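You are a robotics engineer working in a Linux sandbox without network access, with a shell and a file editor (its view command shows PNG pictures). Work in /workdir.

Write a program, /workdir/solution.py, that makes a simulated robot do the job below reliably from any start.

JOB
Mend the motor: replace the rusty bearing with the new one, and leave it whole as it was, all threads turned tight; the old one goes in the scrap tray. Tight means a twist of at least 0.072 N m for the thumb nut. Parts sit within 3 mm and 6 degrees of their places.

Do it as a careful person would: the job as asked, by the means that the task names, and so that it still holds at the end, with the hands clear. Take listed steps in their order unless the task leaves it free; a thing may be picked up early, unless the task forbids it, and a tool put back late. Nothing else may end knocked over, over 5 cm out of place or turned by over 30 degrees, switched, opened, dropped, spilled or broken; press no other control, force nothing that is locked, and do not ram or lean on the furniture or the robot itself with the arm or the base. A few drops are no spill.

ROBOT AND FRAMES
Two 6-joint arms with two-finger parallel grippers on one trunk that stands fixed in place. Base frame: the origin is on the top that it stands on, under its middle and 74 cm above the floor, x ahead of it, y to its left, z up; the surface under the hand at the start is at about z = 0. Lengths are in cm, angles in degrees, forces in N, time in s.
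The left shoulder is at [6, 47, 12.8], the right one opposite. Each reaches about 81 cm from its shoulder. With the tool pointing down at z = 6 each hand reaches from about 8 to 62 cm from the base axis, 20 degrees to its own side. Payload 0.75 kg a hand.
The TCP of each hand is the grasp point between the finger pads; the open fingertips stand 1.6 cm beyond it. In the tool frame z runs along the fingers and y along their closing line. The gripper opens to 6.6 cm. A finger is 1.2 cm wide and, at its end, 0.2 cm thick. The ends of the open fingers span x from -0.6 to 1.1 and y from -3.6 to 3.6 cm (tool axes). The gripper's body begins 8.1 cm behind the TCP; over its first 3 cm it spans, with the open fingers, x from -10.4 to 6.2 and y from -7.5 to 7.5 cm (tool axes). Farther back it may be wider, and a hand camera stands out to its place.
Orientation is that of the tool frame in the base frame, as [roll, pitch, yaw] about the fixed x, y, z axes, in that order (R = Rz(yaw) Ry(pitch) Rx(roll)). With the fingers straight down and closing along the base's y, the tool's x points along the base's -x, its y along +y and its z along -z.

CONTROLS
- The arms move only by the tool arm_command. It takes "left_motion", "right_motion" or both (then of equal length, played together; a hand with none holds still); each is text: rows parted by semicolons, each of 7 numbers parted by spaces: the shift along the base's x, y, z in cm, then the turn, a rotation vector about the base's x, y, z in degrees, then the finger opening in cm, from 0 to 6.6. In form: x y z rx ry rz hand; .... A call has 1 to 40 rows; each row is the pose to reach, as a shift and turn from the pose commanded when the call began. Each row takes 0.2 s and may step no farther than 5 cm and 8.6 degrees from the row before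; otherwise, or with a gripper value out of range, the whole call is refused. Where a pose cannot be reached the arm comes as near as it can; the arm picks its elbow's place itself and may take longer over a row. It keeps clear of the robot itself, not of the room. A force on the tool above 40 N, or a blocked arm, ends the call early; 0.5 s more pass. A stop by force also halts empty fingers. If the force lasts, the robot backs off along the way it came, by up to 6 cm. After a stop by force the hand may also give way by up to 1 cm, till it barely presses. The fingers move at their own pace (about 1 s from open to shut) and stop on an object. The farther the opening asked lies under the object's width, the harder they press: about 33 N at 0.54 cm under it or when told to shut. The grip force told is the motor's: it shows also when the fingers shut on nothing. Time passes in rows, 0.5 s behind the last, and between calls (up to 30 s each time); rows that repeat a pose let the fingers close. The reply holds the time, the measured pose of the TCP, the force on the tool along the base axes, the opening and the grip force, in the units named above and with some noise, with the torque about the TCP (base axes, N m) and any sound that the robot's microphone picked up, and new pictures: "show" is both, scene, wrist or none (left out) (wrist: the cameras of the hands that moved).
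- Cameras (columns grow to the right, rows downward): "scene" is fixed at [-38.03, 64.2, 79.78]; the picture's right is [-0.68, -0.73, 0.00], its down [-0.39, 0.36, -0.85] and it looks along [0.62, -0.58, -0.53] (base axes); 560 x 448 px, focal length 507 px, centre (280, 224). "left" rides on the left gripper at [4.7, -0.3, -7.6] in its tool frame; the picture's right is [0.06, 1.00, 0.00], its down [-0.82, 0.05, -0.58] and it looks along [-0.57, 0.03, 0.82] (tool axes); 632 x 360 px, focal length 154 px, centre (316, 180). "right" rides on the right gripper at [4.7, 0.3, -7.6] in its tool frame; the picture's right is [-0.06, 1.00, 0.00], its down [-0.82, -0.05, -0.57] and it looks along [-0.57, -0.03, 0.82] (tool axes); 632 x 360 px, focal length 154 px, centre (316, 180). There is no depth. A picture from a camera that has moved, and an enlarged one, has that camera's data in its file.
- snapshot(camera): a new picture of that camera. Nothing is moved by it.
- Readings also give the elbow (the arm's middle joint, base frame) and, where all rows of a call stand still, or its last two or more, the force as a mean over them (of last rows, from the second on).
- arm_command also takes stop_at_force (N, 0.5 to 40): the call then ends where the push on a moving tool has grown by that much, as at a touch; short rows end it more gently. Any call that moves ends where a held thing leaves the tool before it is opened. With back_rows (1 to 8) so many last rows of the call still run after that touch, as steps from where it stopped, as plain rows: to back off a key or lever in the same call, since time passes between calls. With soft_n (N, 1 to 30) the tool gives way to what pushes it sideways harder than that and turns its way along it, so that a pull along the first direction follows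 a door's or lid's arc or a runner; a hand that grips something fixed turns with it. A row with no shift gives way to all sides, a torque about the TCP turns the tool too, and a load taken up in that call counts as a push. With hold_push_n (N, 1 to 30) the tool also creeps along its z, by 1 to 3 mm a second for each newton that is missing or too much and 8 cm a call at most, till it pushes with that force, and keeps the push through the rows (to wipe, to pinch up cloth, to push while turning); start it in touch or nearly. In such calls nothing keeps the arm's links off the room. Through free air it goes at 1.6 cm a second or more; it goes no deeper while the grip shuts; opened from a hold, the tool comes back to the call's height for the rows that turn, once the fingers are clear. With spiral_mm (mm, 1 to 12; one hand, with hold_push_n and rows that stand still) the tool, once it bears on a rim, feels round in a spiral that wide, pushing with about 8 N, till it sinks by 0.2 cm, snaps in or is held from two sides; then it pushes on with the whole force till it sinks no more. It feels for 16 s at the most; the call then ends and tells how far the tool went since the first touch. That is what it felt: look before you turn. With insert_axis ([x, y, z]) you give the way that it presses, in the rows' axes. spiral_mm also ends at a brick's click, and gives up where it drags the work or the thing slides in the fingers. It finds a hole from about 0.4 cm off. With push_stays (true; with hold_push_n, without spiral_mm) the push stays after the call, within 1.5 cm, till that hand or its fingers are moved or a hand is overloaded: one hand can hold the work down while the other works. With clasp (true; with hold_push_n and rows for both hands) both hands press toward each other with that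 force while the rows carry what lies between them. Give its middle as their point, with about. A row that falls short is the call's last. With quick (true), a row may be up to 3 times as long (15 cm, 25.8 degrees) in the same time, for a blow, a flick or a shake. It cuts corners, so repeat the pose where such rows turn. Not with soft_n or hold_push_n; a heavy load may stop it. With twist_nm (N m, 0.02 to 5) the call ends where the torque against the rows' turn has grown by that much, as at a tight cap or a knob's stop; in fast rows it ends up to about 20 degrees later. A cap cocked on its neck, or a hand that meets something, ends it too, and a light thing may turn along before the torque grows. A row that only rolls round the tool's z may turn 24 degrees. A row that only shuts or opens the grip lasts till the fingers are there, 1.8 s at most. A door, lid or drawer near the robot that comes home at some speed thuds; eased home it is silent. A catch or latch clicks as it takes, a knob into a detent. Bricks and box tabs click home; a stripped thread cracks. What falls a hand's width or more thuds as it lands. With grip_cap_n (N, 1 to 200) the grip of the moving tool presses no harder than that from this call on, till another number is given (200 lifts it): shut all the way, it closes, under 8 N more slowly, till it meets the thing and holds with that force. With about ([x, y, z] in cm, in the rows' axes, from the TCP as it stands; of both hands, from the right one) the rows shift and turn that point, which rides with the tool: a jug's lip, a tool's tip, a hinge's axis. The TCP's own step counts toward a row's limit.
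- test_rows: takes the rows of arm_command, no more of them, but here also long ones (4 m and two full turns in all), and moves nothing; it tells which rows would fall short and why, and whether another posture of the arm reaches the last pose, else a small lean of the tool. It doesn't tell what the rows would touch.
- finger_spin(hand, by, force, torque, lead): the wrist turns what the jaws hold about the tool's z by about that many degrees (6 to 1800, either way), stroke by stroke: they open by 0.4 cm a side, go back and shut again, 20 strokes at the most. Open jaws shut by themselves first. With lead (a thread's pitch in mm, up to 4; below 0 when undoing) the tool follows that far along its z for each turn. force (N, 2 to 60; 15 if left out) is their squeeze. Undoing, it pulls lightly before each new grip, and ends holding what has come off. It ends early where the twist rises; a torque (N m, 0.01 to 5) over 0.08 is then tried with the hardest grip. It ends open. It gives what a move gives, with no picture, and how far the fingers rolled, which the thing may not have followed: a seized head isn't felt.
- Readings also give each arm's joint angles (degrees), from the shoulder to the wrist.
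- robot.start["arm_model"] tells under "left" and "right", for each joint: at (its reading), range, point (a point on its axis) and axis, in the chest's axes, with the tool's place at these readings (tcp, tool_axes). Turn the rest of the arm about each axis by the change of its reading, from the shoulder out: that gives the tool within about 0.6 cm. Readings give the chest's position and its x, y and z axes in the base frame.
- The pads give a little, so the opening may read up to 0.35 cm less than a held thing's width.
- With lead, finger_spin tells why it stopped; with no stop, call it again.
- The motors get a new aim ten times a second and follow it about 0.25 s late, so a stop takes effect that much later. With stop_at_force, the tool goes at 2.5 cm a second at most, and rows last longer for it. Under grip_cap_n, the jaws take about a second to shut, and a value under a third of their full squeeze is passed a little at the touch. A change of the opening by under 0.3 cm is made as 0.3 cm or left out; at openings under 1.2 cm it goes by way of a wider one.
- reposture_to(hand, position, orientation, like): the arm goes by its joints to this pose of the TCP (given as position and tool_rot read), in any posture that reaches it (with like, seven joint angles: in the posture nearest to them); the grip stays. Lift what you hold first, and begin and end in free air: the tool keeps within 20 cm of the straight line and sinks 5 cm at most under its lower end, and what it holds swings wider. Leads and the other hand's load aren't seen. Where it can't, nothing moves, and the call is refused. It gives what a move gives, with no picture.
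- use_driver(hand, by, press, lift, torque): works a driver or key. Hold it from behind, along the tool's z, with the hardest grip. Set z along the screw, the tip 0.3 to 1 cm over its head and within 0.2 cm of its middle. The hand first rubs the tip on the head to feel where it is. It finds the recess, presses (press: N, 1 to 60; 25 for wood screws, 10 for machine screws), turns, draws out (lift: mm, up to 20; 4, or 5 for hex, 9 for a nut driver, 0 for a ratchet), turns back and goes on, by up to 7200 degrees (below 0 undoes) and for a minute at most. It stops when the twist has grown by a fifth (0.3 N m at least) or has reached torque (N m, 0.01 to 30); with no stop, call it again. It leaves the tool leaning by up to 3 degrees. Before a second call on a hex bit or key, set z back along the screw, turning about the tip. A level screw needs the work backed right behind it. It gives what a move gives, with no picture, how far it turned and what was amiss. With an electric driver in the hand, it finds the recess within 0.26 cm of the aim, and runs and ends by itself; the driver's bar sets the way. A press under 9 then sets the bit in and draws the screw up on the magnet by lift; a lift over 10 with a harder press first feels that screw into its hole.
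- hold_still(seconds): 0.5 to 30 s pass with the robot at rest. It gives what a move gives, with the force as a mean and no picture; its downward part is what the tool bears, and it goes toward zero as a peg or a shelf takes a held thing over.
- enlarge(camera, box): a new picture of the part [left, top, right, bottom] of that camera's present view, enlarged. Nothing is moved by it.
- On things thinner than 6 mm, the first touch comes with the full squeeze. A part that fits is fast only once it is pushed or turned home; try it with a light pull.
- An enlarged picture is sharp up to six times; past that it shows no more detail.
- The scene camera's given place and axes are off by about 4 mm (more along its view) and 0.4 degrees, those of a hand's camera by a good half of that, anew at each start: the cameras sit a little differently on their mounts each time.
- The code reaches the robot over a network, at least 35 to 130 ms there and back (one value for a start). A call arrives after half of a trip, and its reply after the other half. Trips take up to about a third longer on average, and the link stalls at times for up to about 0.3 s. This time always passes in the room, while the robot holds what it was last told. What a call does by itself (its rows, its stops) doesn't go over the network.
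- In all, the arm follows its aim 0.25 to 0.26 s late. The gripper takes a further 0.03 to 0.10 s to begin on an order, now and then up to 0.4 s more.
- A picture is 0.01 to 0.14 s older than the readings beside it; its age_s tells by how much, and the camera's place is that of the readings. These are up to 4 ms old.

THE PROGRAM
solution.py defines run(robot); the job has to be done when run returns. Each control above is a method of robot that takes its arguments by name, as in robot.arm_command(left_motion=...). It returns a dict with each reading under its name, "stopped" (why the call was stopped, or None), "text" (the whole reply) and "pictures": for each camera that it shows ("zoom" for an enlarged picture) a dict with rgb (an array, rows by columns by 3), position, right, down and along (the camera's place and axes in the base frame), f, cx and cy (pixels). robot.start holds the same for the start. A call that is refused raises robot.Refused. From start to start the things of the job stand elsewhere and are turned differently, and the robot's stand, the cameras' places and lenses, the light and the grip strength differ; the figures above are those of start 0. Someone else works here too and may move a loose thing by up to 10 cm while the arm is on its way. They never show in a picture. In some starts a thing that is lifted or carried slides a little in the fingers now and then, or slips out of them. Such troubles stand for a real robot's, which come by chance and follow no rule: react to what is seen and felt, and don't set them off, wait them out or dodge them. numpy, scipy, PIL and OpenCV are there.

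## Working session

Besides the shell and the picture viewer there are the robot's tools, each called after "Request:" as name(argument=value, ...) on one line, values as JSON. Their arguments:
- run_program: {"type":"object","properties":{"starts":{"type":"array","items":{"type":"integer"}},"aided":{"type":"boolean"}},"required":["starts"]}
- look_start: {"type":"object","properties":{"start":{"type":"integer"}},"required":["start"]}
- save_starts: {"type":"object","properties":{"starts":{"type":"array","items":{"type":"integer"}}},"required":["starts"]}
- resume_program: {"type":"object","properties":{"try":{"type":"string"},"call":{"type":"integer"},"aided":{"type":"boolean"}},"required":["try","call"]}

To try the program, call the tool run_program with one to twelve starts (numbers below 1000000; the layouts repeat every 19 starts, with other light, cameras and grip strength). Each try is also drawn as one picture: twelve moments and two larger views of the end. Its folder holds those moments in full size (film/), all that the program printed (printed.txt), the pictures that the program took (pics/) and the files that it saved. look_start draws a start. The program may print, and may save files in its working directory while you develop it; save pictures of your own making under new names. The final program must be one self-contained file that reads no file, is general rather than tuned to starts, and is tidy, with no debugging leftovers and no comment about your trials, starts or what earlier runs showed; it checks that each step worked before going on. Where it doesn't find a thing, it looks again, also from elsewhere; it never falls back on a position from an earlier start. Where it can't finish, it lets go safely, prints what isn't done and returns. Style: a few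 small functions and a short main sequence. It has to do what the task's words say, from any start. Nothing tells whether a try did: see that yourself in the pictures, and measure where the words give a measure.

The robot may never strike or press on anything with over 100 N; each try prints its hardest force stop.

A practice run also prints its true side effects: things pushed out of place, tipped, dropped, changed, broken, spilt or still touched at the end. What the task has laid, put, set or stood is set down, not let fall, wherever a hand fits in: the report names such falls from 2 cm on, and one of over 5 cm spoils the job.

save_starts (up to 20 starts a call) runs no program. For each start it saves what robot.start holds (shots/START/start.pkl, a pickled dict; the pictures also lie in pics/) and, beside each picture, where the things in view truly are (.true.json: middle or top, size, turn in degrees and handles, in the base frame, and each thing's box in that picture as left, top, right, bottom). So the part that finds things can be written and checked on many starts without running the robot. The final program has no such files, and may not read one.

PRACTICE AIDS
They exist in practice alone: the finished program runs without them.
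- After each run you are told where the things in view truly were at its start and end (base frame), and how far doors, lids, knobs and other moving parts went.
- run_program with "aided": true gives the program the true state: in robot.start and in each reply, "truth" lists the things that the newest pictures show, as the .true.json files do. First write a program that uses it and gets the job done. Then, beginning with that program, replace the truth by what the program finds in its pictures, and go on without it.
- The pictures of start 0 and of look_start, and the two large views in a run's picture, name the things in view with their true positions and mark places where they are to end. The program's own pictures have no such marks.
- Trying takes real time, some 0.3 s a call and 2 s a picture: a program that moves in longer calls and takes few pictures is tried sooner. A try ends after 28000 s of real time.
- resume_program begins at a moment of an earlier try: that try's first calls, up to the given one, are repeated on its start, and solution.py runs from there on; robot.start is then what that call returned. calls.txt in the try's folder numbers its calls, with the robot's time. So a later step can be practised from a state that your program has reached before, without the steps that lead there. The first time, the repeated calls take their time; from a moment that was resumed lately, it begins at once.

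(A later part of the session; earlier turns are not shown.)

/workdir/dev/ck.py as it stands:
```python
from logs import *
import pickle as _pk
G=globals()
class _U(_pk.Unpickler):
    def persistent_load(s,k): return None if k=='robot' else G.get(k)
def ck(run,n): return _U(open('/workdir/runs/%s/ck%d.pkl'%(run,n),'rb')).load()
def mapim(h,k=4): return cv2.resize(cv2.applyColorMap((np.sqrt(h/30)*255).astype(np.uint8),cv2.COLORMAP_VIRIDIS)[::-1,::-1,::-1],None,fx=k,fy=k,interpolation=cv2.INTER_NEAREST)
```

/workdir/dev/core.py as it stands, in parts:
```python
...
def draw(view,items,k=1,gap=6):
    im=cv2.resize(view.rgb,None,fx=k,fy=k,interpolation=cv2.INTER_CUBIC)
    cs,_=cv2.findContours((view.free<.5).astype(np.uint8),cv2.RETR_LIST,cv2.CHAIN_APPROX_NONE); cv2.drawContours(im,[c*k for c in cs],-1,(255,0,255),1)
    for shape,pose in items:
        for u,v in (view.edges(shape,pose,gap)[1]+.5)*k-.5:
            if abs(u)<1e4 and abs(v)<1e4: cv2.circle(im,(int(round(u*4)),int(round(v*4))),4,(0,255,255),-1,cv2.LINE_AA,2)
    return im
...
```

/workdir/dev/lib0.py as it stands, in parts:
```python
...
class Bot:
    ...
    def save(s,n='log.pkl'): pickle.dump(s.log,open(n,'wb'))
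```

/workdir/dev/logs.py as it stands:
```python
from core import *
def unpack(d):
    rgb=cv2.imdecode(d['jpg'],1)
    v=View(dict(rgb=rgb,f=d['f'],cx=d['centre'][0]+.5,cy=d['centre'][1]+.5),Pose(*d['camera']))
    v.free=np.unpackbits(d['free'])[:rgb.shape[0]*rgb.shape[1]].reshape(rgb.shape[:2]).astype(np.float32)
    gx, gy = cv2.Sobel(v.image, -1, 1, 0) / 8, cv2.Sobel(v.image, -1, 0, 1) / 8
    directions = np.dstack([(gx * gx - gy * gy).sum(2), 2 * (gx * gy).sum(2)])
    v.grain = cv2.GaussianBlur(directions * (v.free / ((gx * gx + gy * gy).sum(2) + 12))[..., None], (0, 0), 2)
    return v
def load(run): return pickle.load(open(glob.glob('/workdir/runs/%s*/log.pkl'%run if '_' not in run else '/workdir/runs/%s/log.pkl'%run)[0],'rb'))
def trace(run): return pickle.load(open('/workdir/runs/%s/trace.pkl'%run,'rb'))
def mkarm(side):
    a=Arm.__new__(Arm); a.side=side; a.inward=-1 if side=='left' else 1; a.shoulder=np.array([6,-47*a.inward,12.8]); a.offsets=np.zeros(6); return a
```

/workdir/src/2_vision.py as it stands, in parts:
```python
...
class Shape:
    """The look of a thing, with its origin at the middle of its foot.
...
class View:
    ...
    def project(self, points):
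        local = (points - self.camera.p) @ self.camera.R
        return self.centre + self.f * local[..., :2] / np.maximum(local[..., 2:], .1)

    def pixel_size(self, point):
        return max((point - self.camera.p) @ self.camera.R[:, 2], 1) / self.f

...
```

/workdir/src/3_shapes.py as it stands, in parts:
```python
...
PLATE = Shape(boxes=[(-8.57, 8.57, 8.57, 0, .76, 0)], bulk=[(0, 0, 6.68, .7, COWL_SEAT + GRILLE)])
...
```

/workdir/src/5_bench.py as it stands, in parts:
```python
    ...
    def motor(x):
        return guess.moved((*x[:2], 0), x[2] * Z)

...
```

View /tmp/m.png

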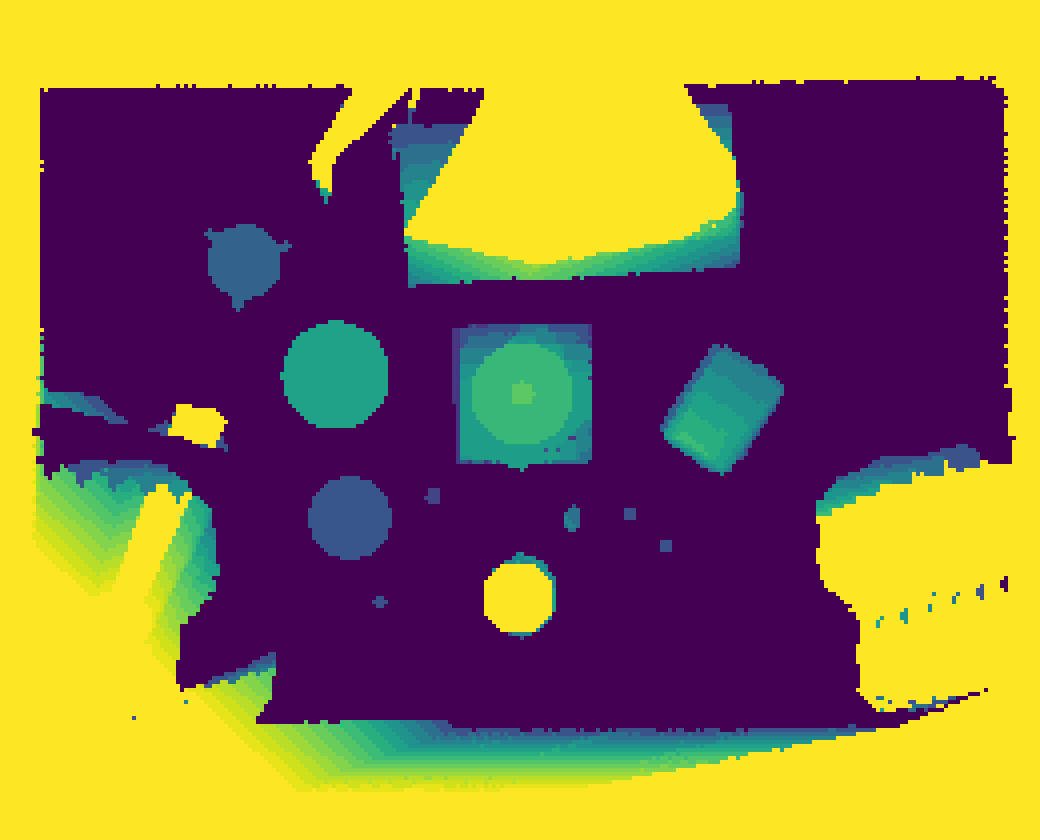

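```bash
cd /workdir/dev && cat > /tmp/a.py <<'E'
import sys; sys.path.insert(0,'/workdir/dev')
from ck import *
from PIL import Image
b,k,n=ck('041_start0',499)
L=load('041_start0')
BOX=Shape(boxes=[(-9.6,-6,2.5,3,8,0)])
ims=[]
for e in L:
    if e['tag']=='survey':
        v=unpack(e['view']); c=v.project(b.motor((-6,0,5)))
        if 30<c[0]<v.rgb.shape[1]-30 and 20<c[1]<v.rgb.shape[0]-20:
            v.rgb=(255*(v.rgb/255.)**.6).astype(np.uint8)
            im=draw(v,[(BOX,b.motor),(PLATE,b.motor)],k=5,gap=2); r=int(14/v.pixel_size(b.motor.p)*5)
            im=cv2.copyMakeBorder(im,r,r,r,r,0); x,y=(c*5).astype(int)+r
            ims.append(cv2.resize(im[y-r:y+r,x-r:x+r],(420,420)))
print(len(ims))
while len(ims)%3: ims.append(0*ims[0])
Image.fromarray(np.vstack([np.hstack(ims[i:i+3]) for i in range(0,len(ims),3)])).save('/tmp/m.png')
E
python3 /tmp/a.py
```

```text
5
```

View /tmp/m.png

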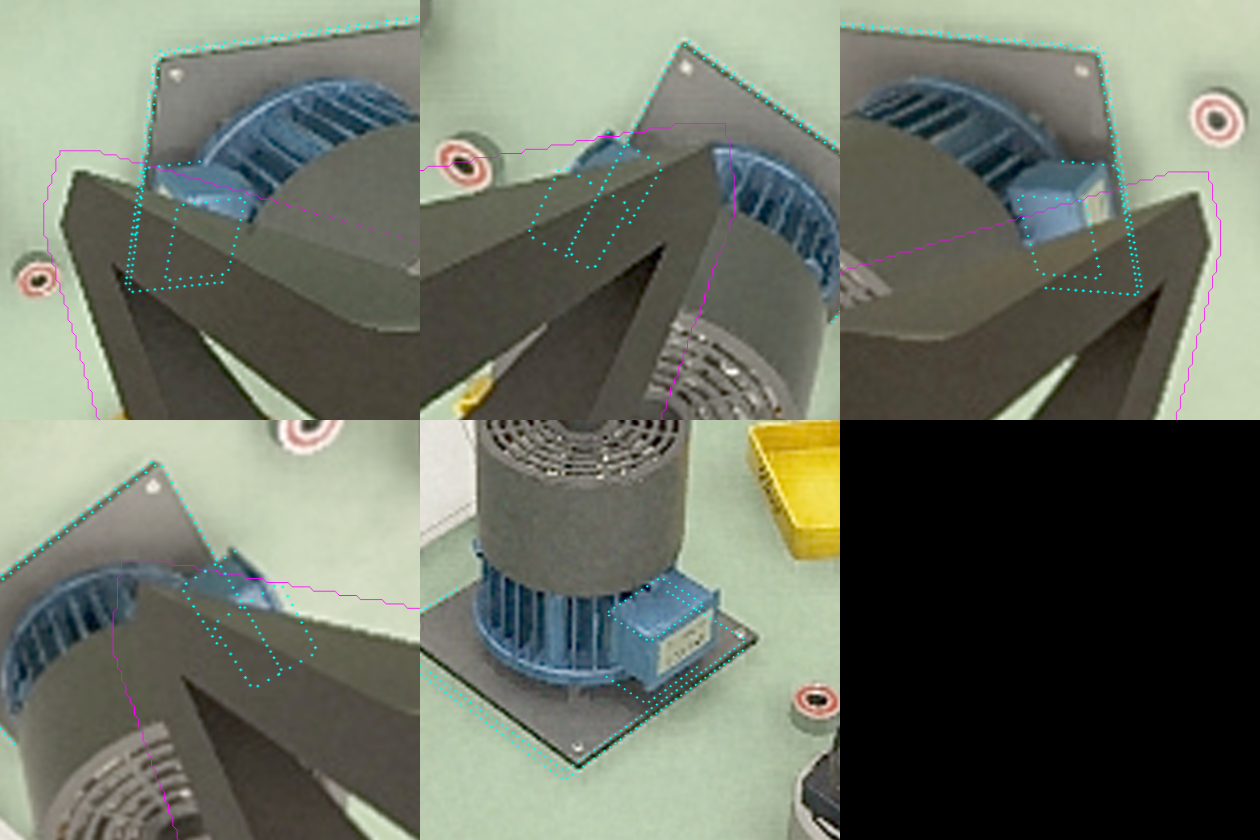

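```bash
cd /workdir && f(){ sed 's/the commanded pose is now the measured one//; s/(the readings are from after the stop)//' | cut -c1-190; }; awk '$1>=255 && $1<=300' runs/041_start6/log.txt | f; echo ...; awk '/===== 11 /{p=1} /===== 14/{p=0} p' runs/041_start6/log.txt | f;  echo ...; awk '$1>=800 && $1<=850' runs/041_start6/log.txt | f; echo '## 11';  awk '/===== 11 /{p=1} /===== 12/{p=0} p' runs/041_start11/log.txt | f
```

```text
 263  329.9   roll -160 -159 [40.76 -0.89 14.54] F [ 0.7  0.2 -7.9] w1.20 Tz -0.05
 269  335.1 look first thumb nut r 2 [40.35 -1.   11.99] tilt [-2.1 -1.7] yaw -0.0 0.72/0.91 rel [1.45 0.05 5.32] w3.00 true [40.4, -1.0] foot 12.1 tilt 0 yaw 172.0
 271  339.0 look first thumb nut r 0.5 [40.33 -1.06 12.04] tilt [-2.2 -1.5] yaw -0.0 0.64/0.96 rel [ 0.19 -0.09  2.87] w3.00 true [40.4, -1.0] foot 12.1 tilt 0 yaw 172.0
 275  342.2 look* first thumb nut r 0.4 [40.3  -1.04 12.11] tilt [-2.2 -2.1] yaw 0.1 0.79/0.99 rel [ 0.16 -0.03  2.25] w1.53 true [40.4, -1.0] foot 12.1 tilt 0 yaw 172.0
 275  342.2   park first thumb nut [17.5 -6.   0. ]
 276  344.7 STOP arm_command stopped in row 4 (right hand): the force on the tool passed its limit at 40 N ; 
 278  346.6 TROUBLE stopped in row 4 (right hand): the force on the tool passed its limit at 40 N ; 
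 281  349.8 STOP arm_command stopped in row 3 (right hand): the held thing left the tool; 
 283  351.7 TROUBLE stopped in row 3 (right hand): the held thing left the tool; 
 288  355.1 look first thumb nut r 2 [40.37 -1.03 11.99] tilt [-2.4 -1.6] yaw -0.0 0.78/1.00 rel [ 1.44 -0.05  4.97] w3.00 true [40.4, -1.0] foot 12.1 tilt 0 yaw 170.0
 290  356.6 look first thumb nut r 0.5 [40.32 -1.07 12.08] tilt [-2.7 -1.1] yaw 0.0 0.70/0.98 rel [ 0.09 -0.05  2.47] w3.00 true [40.4, -1.0] foot 12.1 tilt 0 yaw 170.0
 296  365.4   roll -160 -159 [40.19 -1.21 13.53] F [-12.2 -15.7   0.6] w1.32 Tz -0.01
...
 610  781.4 ===== 11 fit the new bearing
 614  787.8 look new bearing r 2 [ 44.16 -11.01   0.2 ] tilt [-0.3 -0.7] yaw 30.0 0.84/1.00 rel [3.11 0.12 4.89] w4.47 true [44.2, -11.0] foot 0.0 tilt 0 yaw -172.0
 616  789.2 look new bearing r 0.5 [ 44.16 -11.01   0.21] tilt [-0.5 -1. ] yaw 30.0 0.68/1.00 rel [ 0.99 -0.05  2.04] w4.47 true [44.2, -11.0] foot 0.0 tilt 0 yaw -172.0
 618  791.2   grasp [ 44.19 -11.34   2.28] F [-4.7 -2.4  2. ] w3.07
 620  792.2 look new bearing r 0.4 [ 44.12 -11.21   1.16] tilt [-0.1 -0.4] yaw 29.9 0.66/1.00 rel [ 0.7  -0.02  1.95] w3.07 true [44.2, -11.2] foot 0.9 tilt 1 yaw -172.0
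 624  798.1 look new bearing r 0.4 [34.85 -0.87 18.6 ] tilt [-1.  -0.5] yaw -0.3 0.66/1.00 rel [ 0.7  -0.02  1.96] w3.07 true [35.0, -0.9] foot 18.5 tilt 0 yaw 158.0
 627  801.4 look new bearing r 0.4 [34.81 -1.11 17.62] tilt [-0.6 -0.2] yaw 0.3 0.65/1.00 rel [ 0.7  -0.02  1.95] w3.07 true [35.0, -1.1] foot 17.5 tilt 0 yaw 158.0
 632  813.2 STOP arm_command stopped in row 3 (right hand): it sank and bears again, or is held from two sides; 
 632  813.2 SPIRAL ['the right tool went since the first touch: [0.03, 0.01, -0.46]']
 634  815.0   push_down [34.72 -1.3  15.21] F [-2.  -3.7  9.2] w3.07
 635  815.0 MISS new bearing r 0.4 [34.95 -0.96 13.17] tilt [-1.  -1.2] yaw -0.3 0.58/0.92 rel [ 0.7  -0.02  1.95] w3.07 true [35.0, -1.0] foot 13.0 tilt 1 yaw 158.0
 636  815.0 look new bearing r 1 [34.96 -0.96 13.17] tilt [-1.  -1.2] yaw -0.3 0.65/0.92 rel [ 0.7  -0.02  1.95] w3.07 true [35.0, -1.0] foot 13.0 tilt 1 yaw 158.0
 639  824.6 MISS new bearing r 0.6 [34.91 -1.01 13.21] tilt [-0.9 -0.9] yaw -0.2 0.57/0.92 rel [ 0.74 -0.03  1.89] w4.47 true [35.0, -1.0] foot 13.0 tilt 1 yaw 158.0
 644  830.1   strain -4 17.00 [35.03 -0.73 16.6 ] F [ 5.1  8.7 13. ] w1.57
 645  831.3   strain -7 16.30 [34.99 -0.81 16.19] F [ 5.2  7.7 17.3] w1.57
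 646  832.3   strain -10 15.89 [34.98 -0.8  15.91] F [ 4.1  7.6 20. ] w1.57
 647  833.2   strain -13 15.61 [35.02 -0.8  15.79] F [ 0.   0.9 15.9] w1.57
 648  834.2   strain -16 15.49 [35.   -0.79 15.55] F [ 3.5  7.4 20. ] w1.57
 649  835.2   strain -19 15.25 [34.91 -0.96 14.94] F [ 5.3  9.8 27.3] w1.57
 650  836.1   strain -22 14.79 [34.91 -0.98 14.94] F [ 7.6 13.3 34.6] w1.57
 651  837.4 STOP arm_command stopped in row 2 (right hand): the force on the tool passed its limit at 40 N ; 
 653  839.2   strain -25 14.79 [34.89 -0.98 14.97] F [-0.9 -1.5  5. ] w1.57
 657  842.3 look new bearing r 2 [34.82 -1.11 11.56] tilt [-1.7 -2.4] yaw -0.0 0.86/0.92 rel [1.32 0.04 5.03] w4.47 true [35.0, -1.0] foot 11.4 tilt 2 yaw 158.0
 659  843.5 look new bearing r 0.5 [34.86 -1.08 11.54] tilt [-1.6 -2.5] yaw -0.0 0.79/0.92 rel [0.48 0.11 2.47] w4.47 true [35.0, -1.0] foot 11.4 tilt 2 yaw 158.0
 660  844.7 ===== 12 fit the end shield
 667  855.9 look end shield l 2 [49.96 33.01  0.09] tilt [-0. -0.] yaw 38.6 0.78/1.00 rel [2.41 0.25 6.49] w5.61 true [51.1, 33.3] foot 0.0 tilt 0 yaw -51.0
 669  862.0 look end shield l 0.5 [49.96 33.    0.02] tilt [ 0.1 -0. ] yaw 38.5 0.82/1.00 rel [ 1.23 -0.18  3.56] w5.61 true [51.1, 33.3] foot 0.0 tilt 0 yaw -51.0
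 672  865.4   grasp [49.88 32.97  3.21] F [0.8 1.4 1.8] w4.22
 674  866.4 look end shield l 0.4 [49.78 33.01  1.  ] tilt [0.4 0.1] yaw 38.5 0.78/1.00 rel [0.84 0.01 3.05] w4.22 true [50.9, 33.3] foot 0.9 tilt 0 yaw -51.0
 680  875.1 look end shield l 0.4 [34.49 -1.17 18.31] tilt [ 0.2 -0.1] yaw 3.2 0.80/1.00 rel [0.84 0.   3.05] w4.22 true [35.7, -1.3] foot 17.9 tilt 0 yaw -89.0
 690  883.1   go err [-0.01 -0.06  0.27] 1.0
 691  883.1 look end shield l 0.4 [34.46 -1.04 17.87] tilt [-0.4  1. ] yaw 1.4 0.77/1.00 rel [0.84 0.   3.05] w4.22 true [35.7, -1.2] foot 17.5 tilt 1 yaw -90.0
 701  891.7   go err [0.02 0.19 0.02] 0.9
 702  910.9 SPIRAL ['the left tool went since the first touch: [-0.02, -0.12, -0.24]']
 704  912.7   push_down [34.3  -0.98 13.82] F [-1.3  0.6  5.4] w4.18
 705  912.7 look end shield l 0.4 [34.34 -0.95 10.92] tilt [0.3 0.2] yaw 0.4 0.75/1.00 rel [ 0.84 -0.01  2.79] w4.18 true [35.6, -1.0] foot 10.6 tilt 0 yaw -90.0
 708  917.0 look end shield l 0.6 [34.35 -0.94 10.92] tilt [0.1 0.3] yaw 0.3 0.76/1.00 rel [0.84 0.02 2.79] w5.59 true [35.6, -1.0] foot 10.6 tilt 0 yaw -90.0
 709  918.1 ===== 13 do up the first thumb nut
 717  932.9 look first thumb nut r 2 [17.41 -5.63 -0.05] tilt [-0.5 -1.1] yaw 20.7 0.83/1.00 rel [ 1.05 -0.12  5.45] w2.96 true [17.5, -5.7] foot 0.0 tilt 0 yaw 129.0
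 719  934.0 look first thumb nut r 0.5 [17.47 -5.53 -0.13] tilt [-1.7 -2. ] yaw 20.7 0.64/1.00 rel [ 0.07 -0.    3.18] w2.96 true [17.5, -5.7] foot 0.0 tilt 0 yaw 129.0
 723  936.9 look first thumb nut r 0.4 [17.41 -5.73  0.78] tilt [-0.7 -1.7] yaw 20.1 0.75/1.00 rel [ 0.05 -0.01  2.32] w1.53 true [17.5, -6.0] foot 0.9 tilt 1 yaw 129.0
 729  945.4 look first thumb nut r 0.4 [40.78 -0.63 14.82] tilt [-8.1 -9.9] yaw -0.7 0.71/1.00 rel [ 0.06 -0.04  2.28] w1.53 true [40.7, -0.7] foot 14.6 tilt 10 yaw 109.0
 732  949.2   go err [ 0.01 -0.    0.09] 2.7
 733  952.9 STOP arm_command stopped in row 3 (right hand): it sank and bears again, or is held from two sides; 
 733  952.9 SPIRAL ['the right tool went since the first touch: [-0.05, -0.11, -0.77]']
 735  954.7   push_down [40.21 -1.18 14.38] F [-1.5 -2.4  5.2] w1.53
 736  954.7 look first thumb nut r 0.4 [40.34 -1.03 12.06] tilt [-2.2 -2.3] yaw -0.2 0.79/1.00 rel [ 0.1  -0.03  2.3 ] w1.53 true [40.4, -1.0] foot 12.1 tilt 0 yaw 105.0
 739  956.8 look first thumb nut r 0.6 [40.34 -1.04 12.09] tilt [-2.2 -2. ] yaw -0.1 0.77/0.83 rel [ 0.02 -0.07  1.94] w3.02 true [40.4, -1.0] foot 12.1 tilt 0 yaw 105.0
 746  966.9   roll 160 159 [40.19 -1.13 13.93] F [1.3 0.9 5.3] w1.49 Tz 0.03
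 760  983.9   roll 160 159 [40.15 -1.19 13.81] F [2.6 3.7 1.7] w1.51 Tz 0.01
 773 1000.0   roll 160 159 [40.18 -1.17 13.82] F [4.3 5.6 2.6] w1.51 Tz 0.01
 785 1012.5   go err [-0.11 -0.02 -0.37] 0.9
 787 1017.4   roll 160 159 [40.15 -1.12 14.35] F [ 5.3 10.2  6.3] w1.51 Tz 0.05
 795 1029.0   roll 160 159 [40.19 -1.06 14.01] F [-4.  -6.2  0.6] w1.51 Tz 0.02
 807 1041.2   go err [-0.06 -0.01  0.43] 1.1
 809 1045.7   roll 160 159 [40.17 -1.09 14.46] F [5.8 7.9 3.6] w1.51 Tz 0.04
 817 1057.8 STOP arm_command stopped in row 12 (right hand): the torque grew by the amount asked; 
 819 1059.6   roll 160 58 [38.75 -0.85 13.94] F [-0.6 -2.   4.1] w0.00 Tz -0.01
 822 1063.5 STOP arm_command stopped in row 6 (right hand): the force on the tool passed its limit at 53 N ; 
 824 1065.3 TROUBLE stopped in row 6 (right hand): the force on the tool passed its limit at 53 N ; 
 829 1070.0 look first thumb nut r 2 [40.32 -1.05 11.6 ] tilt [-2.4 -1.9] yaw -0.1 0.82/1.00 rel [1.5  0.02 6.01] w3.00 true [40.4, -1.0] foot 11.6 tilt 0 yaw 121.0
 831 1071.3 look first thumb nut r 0.5 [40.28 -1.07 11.61] tilt [-2. -2.] yaw -0.2 0.75/0.97 rel [0.07 0.09 2.58] w3.00 true [40.4, -1.0] foot 11.6 tilt 0 yaw 121.0
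 835 1076.5 STOP arm_command stopped in row 3 (right hand): the torque grew by the amount asked; 
 837 1078.4   roll 160 -126 [40.85 -1.26 13.82] F [-1.1 -2.6  4.9] w1.36 Tz -0.04
 842 1082.8 look first thumb nut r 0.5 [40.32 -1.06 11.67] tilt [-2.2 -1.9] yaw -0.1 0.77/1.00 rel [0.26 0.02 2.21] w2.96 true [40.4, -1.0] foot 11.6 tilt 0 yaw 113.0
...
 807 1041.2   go err [-0.06 -0.01  0.43] 1.1
 809 1045.7   roll 160 159 [40.17 -1.09 14.46] F [5.8 7.9 3.6] w1.51 Tz 0.04
 817 1057.8 STOP arm_command stopped in row 12 (right hand): the torque grew by the amount asked; 
 819 1059.6   roll 160 58 [38.75 -0.85 13.94] F [-0.6 -2.   4.1] w0.00 Tz -0.01
 822 1063.5 STOP arm_command stopped in row 6 (right hand): the force on the tool passed its limit at 53 N ; 
 824 1065.3 TROUBLE stopped in row 6 (right hand): the force on the tool passed its limit at 53 N ; 
 829 1070.0 look first thumb nut r 2 [40.32 -1.05 11.6 ] tilt [-2.4 -1.9] yaw -0.1 0.82/1.00 rel [1.5  0.02 6.01] w3.00 true [40.4, -1.0] foot 11.6 tilt 0 yaw 121.0
 831 1071.3 look first thumb nut r 0.5 [40.28 -1.07 11.61] tilt [-2. -2.] yaw -0.2 0.75/0.97 rel [0.07 0.09 2.58] w3.00 true [40.4, -1.0] foot 11.6 tilt 0 yaw 121.0
 835 1076.5 STOP arm_command stopped in row 3 (right hand): the torque grew by the amount asked; 
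 837 1078.4   roll 160 -126 [40.85 -1.26 13.82] F [-1.1 -2.6  4.9] w1.36 Tz -0.04
 842 1082.8 look first thumb nut r 0.5 [40.32 -1.06 11.67] tilt [-2.2 -1.9] yaw -0.1 0.77/1.00 rel [0.26 0.02 2.21] w2.96 true [40.4, -1.0] foot 11.6 tilt 0 yaw 113.0
 843 1083.7 ===== 14 do up the second thumb nut
## 11
 498  661.5 ===== 11 fit the new bearing
 503  669.0 look new bearing r 2 [ 23.92 -12.6    0.05] tilt [-0.3 -0.3] yaw -0.0 0.88/1.00 rel [1.25 0.01 5.49] w4.46 true [23.8, -13.4] foot 0.0 tilt 0 yaw -116.0
 505  670.6 look new bearing r 0.5 [ 23.91 -12.58   0.08] tilt [-0.1 -0.2] yaw -0.0 0.88/1.00 rel [0.51 0.17 2.29] w4.46 true [23.8, -13.4] foot 0.0 tilt 0 yaw -116.0
 507  672.7   grasp [ 24.   -12.45   2.15] F [2.1 2.1 4.6] w3.07
 509  673.7 look new bearing r 0.4 [ 23.66 -13.04   0.89] tilt [0.5 0.4] yaw 0.2 0.82/1.00 rel [0.58 0.   2.04] w3.07 true [23.6, -13.9] foot 0.8 tilt 1 yaw -116.0
 513  678.5 look new bearing r 0.4 [24.9   4.67 18.39] tilt [-0.4 -0.4] yaw 0.2 0.85/1.00 rel [ 0.58 -0.    2.02] w3.07 true [24.9, 4.3] foot 18.3 tilt 0 yaw -115.0
 521  684.2 look new bearing r 0.4 [24.94  4.47 17.51] tilt [ 0.1 -0.1] yaw 0.1 0.87/1.00 rel [ 0.59 -0.    2.02] w3.07 true [24.9, 4.1] foot 17.4 tilt 0 yaw -115.0
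 523  702.6 STOP arm_command stopped in row 3 (right hand): it sank and bears again, or is held from two sides; 
 523  702.6 SPIRAL ['the right tool went since the first touch: [0.08, 0.07, -0.83]']
 525  704.5   push_down [25.05  4.67 14.94] F [-0.1 -1.6  4.9] w3.07
 526  704.5 look new bearing r 0.4 [25.01  4.5  12.92] tilt [-0.7 -0. ] yaw -0.5 0.77/0.92 rel [ 0.72 -0.01  1.88] w3.07 true [25.0, 4.0] foot 12.8 tilt 1 yaw -119.0
 529  706.7 look new bearing r 0.6 [25.03  4.48 12.92] tilt [-0.7  0.2] yaw -0.6 0.81/0.90 rel [0.7  0.03 1.87] w4.46 true [25.0, 4.0] foot 12.8 tilt 1 yaw -119.0
 536  713.4   strain -4 16.60 [25.1   4.88 16.33] F [ 3.7 11.  15.4] w1.58
 537  714.5   strain -7 16.03 [25.09  4.87 15.95] F [ 3.6 10.1 17.1] w1.58
 538  715.5   strain -10 15.65 [25.08  4.83 15.63] F [ 2.2  4.3 14.7] w1.58
 539  716.5   strain -13 15.33 [25.07  4.84 15.21] F [ 4.4 13.  20.8] w1.58
 540  717.5   strain -16 14.91 [25.07  4.83 14.97] F [ 4.5 11.4 24.7] w1.58
 541  718.5   strain -19 14.79 [25.06  4.83 14.97] F [ 8.7 18.9 32.8] w1.58
 542  719.6 STOP arm_command stopped in row 2 (right hand): the force on the tool passed its limit at 40 N ; 
 544  721.5   strain -22 14.79 [25.09  4.82 14.97] F [ 0.6 -2.4  6.8] w1.58
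 548  724.0 look new bearing r 2 [25.    4.4  11.53] tilt [-0.1 -1.8] yaw -0.0 0.86/0.88 rel [1.47 0.01 4.99] w4.46 true [25.0, 4.0] foot 11.4 tilt 1 yaw -119.0
 550  725.2 look new bearing r 0.5 [24.99  4.47 11.52] tilt [-0.  -1.8] yaw -0.0 0.79/0.83 rel [ 0.48 -0.1   2.36] w4.46 true [25.0, 4.0] foot 11.4 tilt 1 yaw -119.0
```

```bash
cd /workdir && f(){ sed 's/the commanded pose is now the measured one//; s/(the readings are from after the stop)//' | cut -c1-170; }; awk '$1>=170 && $1<=330' runs/041_start6/log.txt | f; for s in 13 15; do echo "## $s"; awk '/===== 5 /{p=1} /===== 8/{p=0} p' runs/041_start$s/log.txt | grep -E 'roll|=====|STOP|TROU|err' | f; done
```

```text
 171  198.1 ===== 5 undo the first thumb nut
 179  210.8 look first thumb nut r 2 [40.3  -1.09 11.61] tilt [-0.5 -1.1] yaw -0.0 0.72/0.96 rel [ 1.37 -0.27  5.33] w3.00 true [40.4, -1.0] foot 11.6 tilt 0 yaw -90.0
 181  214.7 look first thumb nut r 0.5 [40.32 -1.03 11.61] tilt [-1.9 -2. ] yaw -0.0 0.74/0.95 rel [-0.01 -0.    2.26] w3.00 true [40.4, -1.0] foot 11.6 tilt 0 yaw -90.0
 184  221.6   roll -160 -159 [40.27 -1.19 13.96] F [ -8.3 -11.5   0.6] w1.51 Tz -0.04
 196  234.2   go err [0.02 0.05 0.68] 1.5
 198  238.8   roll -160 -160 [40.55 -1.03 14.77] F [7.7 9.4 6.1] w1.39 Tz -0.02
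 213  256.5   roll -160 -159 [40.23 -1.2  14.21] F [-11.4 -15.4 -17.9] w1.51 Tz -0.05
 219  266.9   roll -160 -159 [40.29 -1.17 14.14] F [ 8.4 10.7  9.2] w1.51 Tz -0.04
 232  282.6   roll -160 -159 [40.29 -1.19 13.96] F [-12.5 -15.8  -0.7] w1.51 Tz -0.04
 238  293.0   roll -160 -159 [40.22 -1.2  14.03] F [ 0.6 -1.5  0.3] w1.51 Tz -0.02
 244  303.1   roll -160 -159 [40.23 -1.16 14.32] F [4.2 6.1 5. ] w1.51 Tz -0.01
 252  315.2   roll -160 -159 [40.29 -1.16 14.18] F [11.8 16.   3.6] w1.51 Tz -0.01
 263  329.9   roll -160 -159 [40.76 -0.89 14.54] F [ 0.7  0.2 -7.9] w1.20 Tz -0.05
 269  335.1 look first thumb nut r 2 [40.35 -1.   11.99] tilt [-2.1 -1.7] yaw -0.0 0.72/0.91 rel [1.45 0.05 5.32] w3.00 true [40.4, -1.0] foot 12.1 tilt 0 yaw 172.0
 271  339.0 look first thumb nut r 0.5 [40.33 -1.06 12.04] tilt [-2.2 -1.5] yaw -0.0 0.64/0.96 rel [ 0.19 -0.09  2.87] w3.00 true [40.4, -1.0] foot 12.1 tilt 0 yaw 172.0
 275  342.2 look* first thumb nut r 0.4 [40.3  -1.04 12.11] tilt [-2.2 -2.1] yaw 0.1 0.79/0.99 rel [ 0.16 -0.03  2.25] w1.53 true [40.4, -1.0] foot 12.1 tilt 0 yaw 172.0
 275  342.2   park first thumb nut [17.5 -6.   0. ]
 276  344.7 STOP arm_command stopped in row 4 (right hand): the force on the tool passed its limit at 40 N ; 
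 278  346.6 TROUBLE stopped in row 4 (right hand): the force on the tool passed its limit at 40 N ; 
 281  349.8 STOP arm_command stopped in row 3 (right hand): the held thing left the tool; 
 283  351.7 TROUBLE stopped in row 3 (right hand): the held thing left the tool; 
 288  355.1 look first thumb nut r 2 [40.37 -1.03 11.99] tilt [-2.4 -1.6] yaw -0.0 0.78/1.00 rel [ 1.44 -0.05  4.97] w3.00 true [40.4, -1.0] foot 12.1 tilt 0 yaw 170.0
 290  356.6 look first thumb nut r 0.5 [40.32 -1.07 12.08] tilt [-2.7 -1.1] yaw 0.0 0.70/0.98 rel [ 0.09 -0.05  2.47] w3.00 true [40.4, -1.0] foot 12.1 tilt 0 yaw 170.0
 296  365.4   roll -160 -159 [40.19 -1.21 13.53] F [-12.2 -15.7   0.6] w1.32 Tz -0.01
 304  377.6   roll -160 -160 [40.27 -1.17 14.45] F [-11.9 -16.    0.2] w1.51 Tz 0.0
 310  383.0 look first thumb nut r 2 [40.32 -1.06 12.07] tilt [-2.4 -1.6] yaw -0.0 0.74/0.92 rel [1.06 0.1  5.47] w3.00 true [40.4, -1.0] foot 12.1 tilt 0 yaw 108.0
 312  387.3 look first thumb nut r 0.5 [40.28 -1.13 12.1 ] tilt [-2.5 -1.4] yaw -0.0 0.75/0.97 rel [0.3  0.01 2.67] w3.00 true [40.4, -1.0] foot 12.1 tilt 0 yaw 108.0
 316  390.6 look first thumb nut r 0.4 [40.16 -0.85 14.13] tilt [-3.4 -4. ] yaw -0.4 0.70/1.00 rel [ 0.18 -0.01  2.51] w1.53 true [40.2, -0.9] foot 14.1 tilt 3 yaw 108.0
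 316  390.6   park first thumb nut [17.5 -5.5  0. ]
 322  399.9 look first thumb nut r 0.4 [17.68 -4.89  4.08] tilt [0.3 1.2] yaw 21.2 0.66/1.00 rel [ 0.16 -0.02  2.59] w1.53 true [17.8, -5.1] foot 4.3 tilt 2 yaw 130.0
 326  406.1   push_down [17.42 -5.56  2.37] F [0.3 1.4 6.5] w1.53
 329  407.9 look first thumb nut r 0.6 [17.46 -5.56 -0.06] tilt [-1.6 -1.1] yaw 20.7 0.67/1.00 rel [ 0.24 -0.06  2.42] w3.04 true [17.5, -5.7] foot 0.0 tilt 0 yaw 129.0
 330  409.0 ===== 6 undo the second thumb nut
## 13
 164  204.0 ===== 5 undo the first thumb nut
 176  221.4   roll -160 -159 [40.66  4.14 14.36] F [ 8.2 -9.  13.7] w1.53 Tz -0.04
 181  231.8   roll -160 -159 [40.65  4.2  14.29] F [-0.7 -0.2  2. ] w1.51 Tz -0.04
 188  243.9   roll -160 -160 [40.66  4.14 14.31] F [-0.4 -0.1  4.3] w1.53 Tz -0.09
 193  253.6   roll -160 -159 [40.64  4.14 14.26] F [ 2.4 -2.3  1.1] w1.51 Tz -0.03
 202  267.1   roll -160 -159 [40.67  4.09 13.92] F [ 1.1 -2.2  0.1] w1.49 Tz -0.01
 209  278.8   roll -160 -159 [40.69  4.13 14.09] F [-3.8  4.   0.1] w1.53 Tz -0.04
 214  288.9   roll -160 -160 [40.67  4.1  14.16] F [ 5.8 -6.2  7.4] w1.51 Tz -0.02
 219  298.7   roll -160 -159 [40.66  4.15 14.33] F [-5.8  8.7 -0.7] w1.51 Tz -0.01
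 225  309.5   roll -160 -159 [40.67  4.16 13.91] F [-0.5 -0.7 -0.2] w1.51 Tz -0.01
 251  339.9 ===== 6 undo the second thumb nut
 263  356.0   roll -160 -159 [32.61  8.72 14.13] F [1.  0.9 1.8] w1.53 Tz -0.02
 270  367.6   roll -160 -159 [32.62  8.77 14.14] F [ 1.8 -4.5  5.5] w1.51 Tz -0.03
 275  377.6   roll -160 -159 [32.61  8.8  14.22] F [ 4.5 -5.2  6.9] w1.53 Tz -0.01
 280  387.6   roll -160 -159 [32.62  8.77 14.21] F [ 1.7 -2.8  0.5] w1.53 Tz 0.0
 286  398.3   roll -160 -159 [32.62  8.77 14.24] F [ 3.1 -4.6  4.2] w1.49 Tz -0.03
 291  408.1   roll -160 -160 [32.63  8.76 14.25] F [ 3.6 -4.2  5.2] w1.53 Tz -0.02
 297  418.8   roll -160 -159 [32.61  8.82 14.22] F [-0.5 -0.1 -0.3] w1.51 Tz -0.02
 303  429.4   roll -160 -159 [32.6   8.73 14.17] F [-1.8  1.1  1. ] w1.53 Tz -0.06
 308  439.1   roll -160 -159 [32.58  8.77 14.17] F [ 2.  -2.5  1.6] w1.51 Tz 0.0
 336  469.8 ===== 7 undo the third thumb nut
 349  492.3   roll -160 -160 [32.65 -0.5  14.03] F [-1.1 -0.1  4.7] w1.51 Tz -0.01
 355  503.1   roll -160 -159 [32.61 -0.52 13.95] F [-4.3 -7.3 -0.6] w1.53 Tz -0.02
 362  515.1   roll -160 -159 [32.72 -0.45 13.93] F [1.2 3.  3.1] w1.49 Tz 0.0
 372  529.6   roll -160 -160 [32.64 -0.51 14.  ] F [ 0.6 -0.5  0.7] w1.53 Tz -0.01
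 379  541.2   roll -160 -159 [32.69 -0.45 14.09] F [-0.4  0.9  3.2] w1.49 Tz -0.01
 384  551.1   roll -160 -159 [32.65 -0.5  14.11] F [ 5.   9.1 10.2] w1.53 Tz -0.01
 390  562.0   roll -160 -159 [32.66 -0.48 14.17] F [3.4 6.4 8.1] w1.51 Tz -0.01
 400  576.2   roll -160 -160 [32.54 -0.59 13.76] F [-1.1  0.1  4.1] w1.51 Tz 0.0
 407  587.9   roll -160 -160 [32.67 -0.47 13.9 ] F [-2.3 -2.3  1.7] w1.51 Tz -0.05
## 15
 171  207.2 ===== 5 undo the first thumb nut
 181  219.4   roll -160 -159 [40.79 -6.59 14.08] F [-5.3 -6.2  1.9] w1.50 Tz -0.01
 195  237.1   roll -160 -159 [40.68 -6.63 14.09] F [-3.1 -4.2  0.6] w1.53 Tz 0.01
 200  247.0   roll -160 -160 [40.66 -6.63 14.17] F [2.8 4.4 5.3] w1.53 Tz -0.05
 206  257.4   roll -160 -160 [40.63 -6.66 14.2 ] F [-13.2 -14.4  -2.6] w1.53 Tz -0.02
 213  268.9   roll -160 -159 [40.7  -6.66 14.03] F [-1.5 -1.5  0. ] w1.53 Tz -0.06
 220  280.3   roll -160 -160 [40.73 -6.64 14.38] F [ 0.3 -1.1  2.3] w1.50 Tz 0.01
 234  297.6   roll -160 -159 [40.67 -6.64 14.35] F [-2.5 -1.5  1.4] w1.53 Tz -0.03
 241  309.3   roll -160 -160 [40.69 -6.69 14.44] F [-3.1 -3.1  0.3] w1.53 Tz 0.05
 247  319.7   roll -160 -159 [40.66 -6.68 13.97] F [-0.6 -0.8  0.4] w1.50 Tz 0.03
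 273  347.5 ===== 6 undo the second thumb nut
 287  366.3   roll -160 -160 [32.71 -1.77 14.08] F [-10.2 -16.3  -0.2] w1.50 Tz -0.03
 292  376.1   roll -160 -159 [32.65 -1.8  14.12] F [ 1.2 -0.1  3.6] w1.53 Tz -0.01
 297  385.8   roll -160 -159 [32.65 -1.79 14.07] F [0.6 1.4 3.3] w1.50 Tz -0.05
 302  395.5   roll -160 -159 [32.63 -1.8  14.02] F [-1.6 -3.   0.9] w1.53 Tz 0.0
 307  405.2   roll -160 -159 [32.63 -1.81 13.94] F [-2.8 -4.4 -0.3] w1.53 Tz -0.01
 312  414.8   roll -160 -159 [32.61 -1.82 14.03] F [0.5 4.5 3.9] w1.53 Tz 0.01
 317  424.4   roll -160 -159 [32.63 -1.83 14.07] F [4.2 7.2 7.7] w1.53 Tz 0.02
 323  435.2   roll -160 -159 [32.65 -1.8  14.12] F [-5.2 -9.2  0.2] w1.50 Tz 0.01
 328  445.2   roll -160 -159 [32.59 -1.87 14.26] F [ -7.  -10.8   0. ] w1.53 Tz 0.0
 355  475.1 ===== 7 undo the third thumb nut
 367  492.0   roll -160 -160 [ 32.58 -11.12  14.03] F [-2.4 -4.   2.9] w1.50 Tz 0.03
 372  501.8   roll -160 -159 [ 32.58 -11.12  14.06] F [-0.4  0.1  2. ] w1.53 Tz 0.02
 377  511.4   roll -160 -159 [ 32.6  -11.11  14.09] F [0.2 0.9 2.7] w1.53 Tz 0.03
 382  521.0   roll -160 -159 [ 32.6  -11.12  14.13] F [-3.  -1.5 -0.1] w1.50 Tz 0.0
 389  532.2   roll -160 -159 [ 32.55 -11.13  13.97] F [1.1 4.9 2.2] w1.53 Tz -0.02
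 394  542.0   roll -160 -160 [ 32.54 -11.13  13.98] F [-1.4 -1.2  0.6] w1.53 Tz -0.03
 399  551.7   roll -160 -159 [ 32.55 -11.14  14.02] F [0.9 1.4 3.8] w1.50 Tz 0.03
 404  561.5   roll -160 -159 [ 32.54 -11.14  14.03] F [1.1 1.8 0. ] w1.53 Tz 0.02
 409  571.1   roll -160 -159 [ 32.55 -11.13  14.04] F [ 1.7  2.3 -0.6] w1.50 Tz 0.0
```

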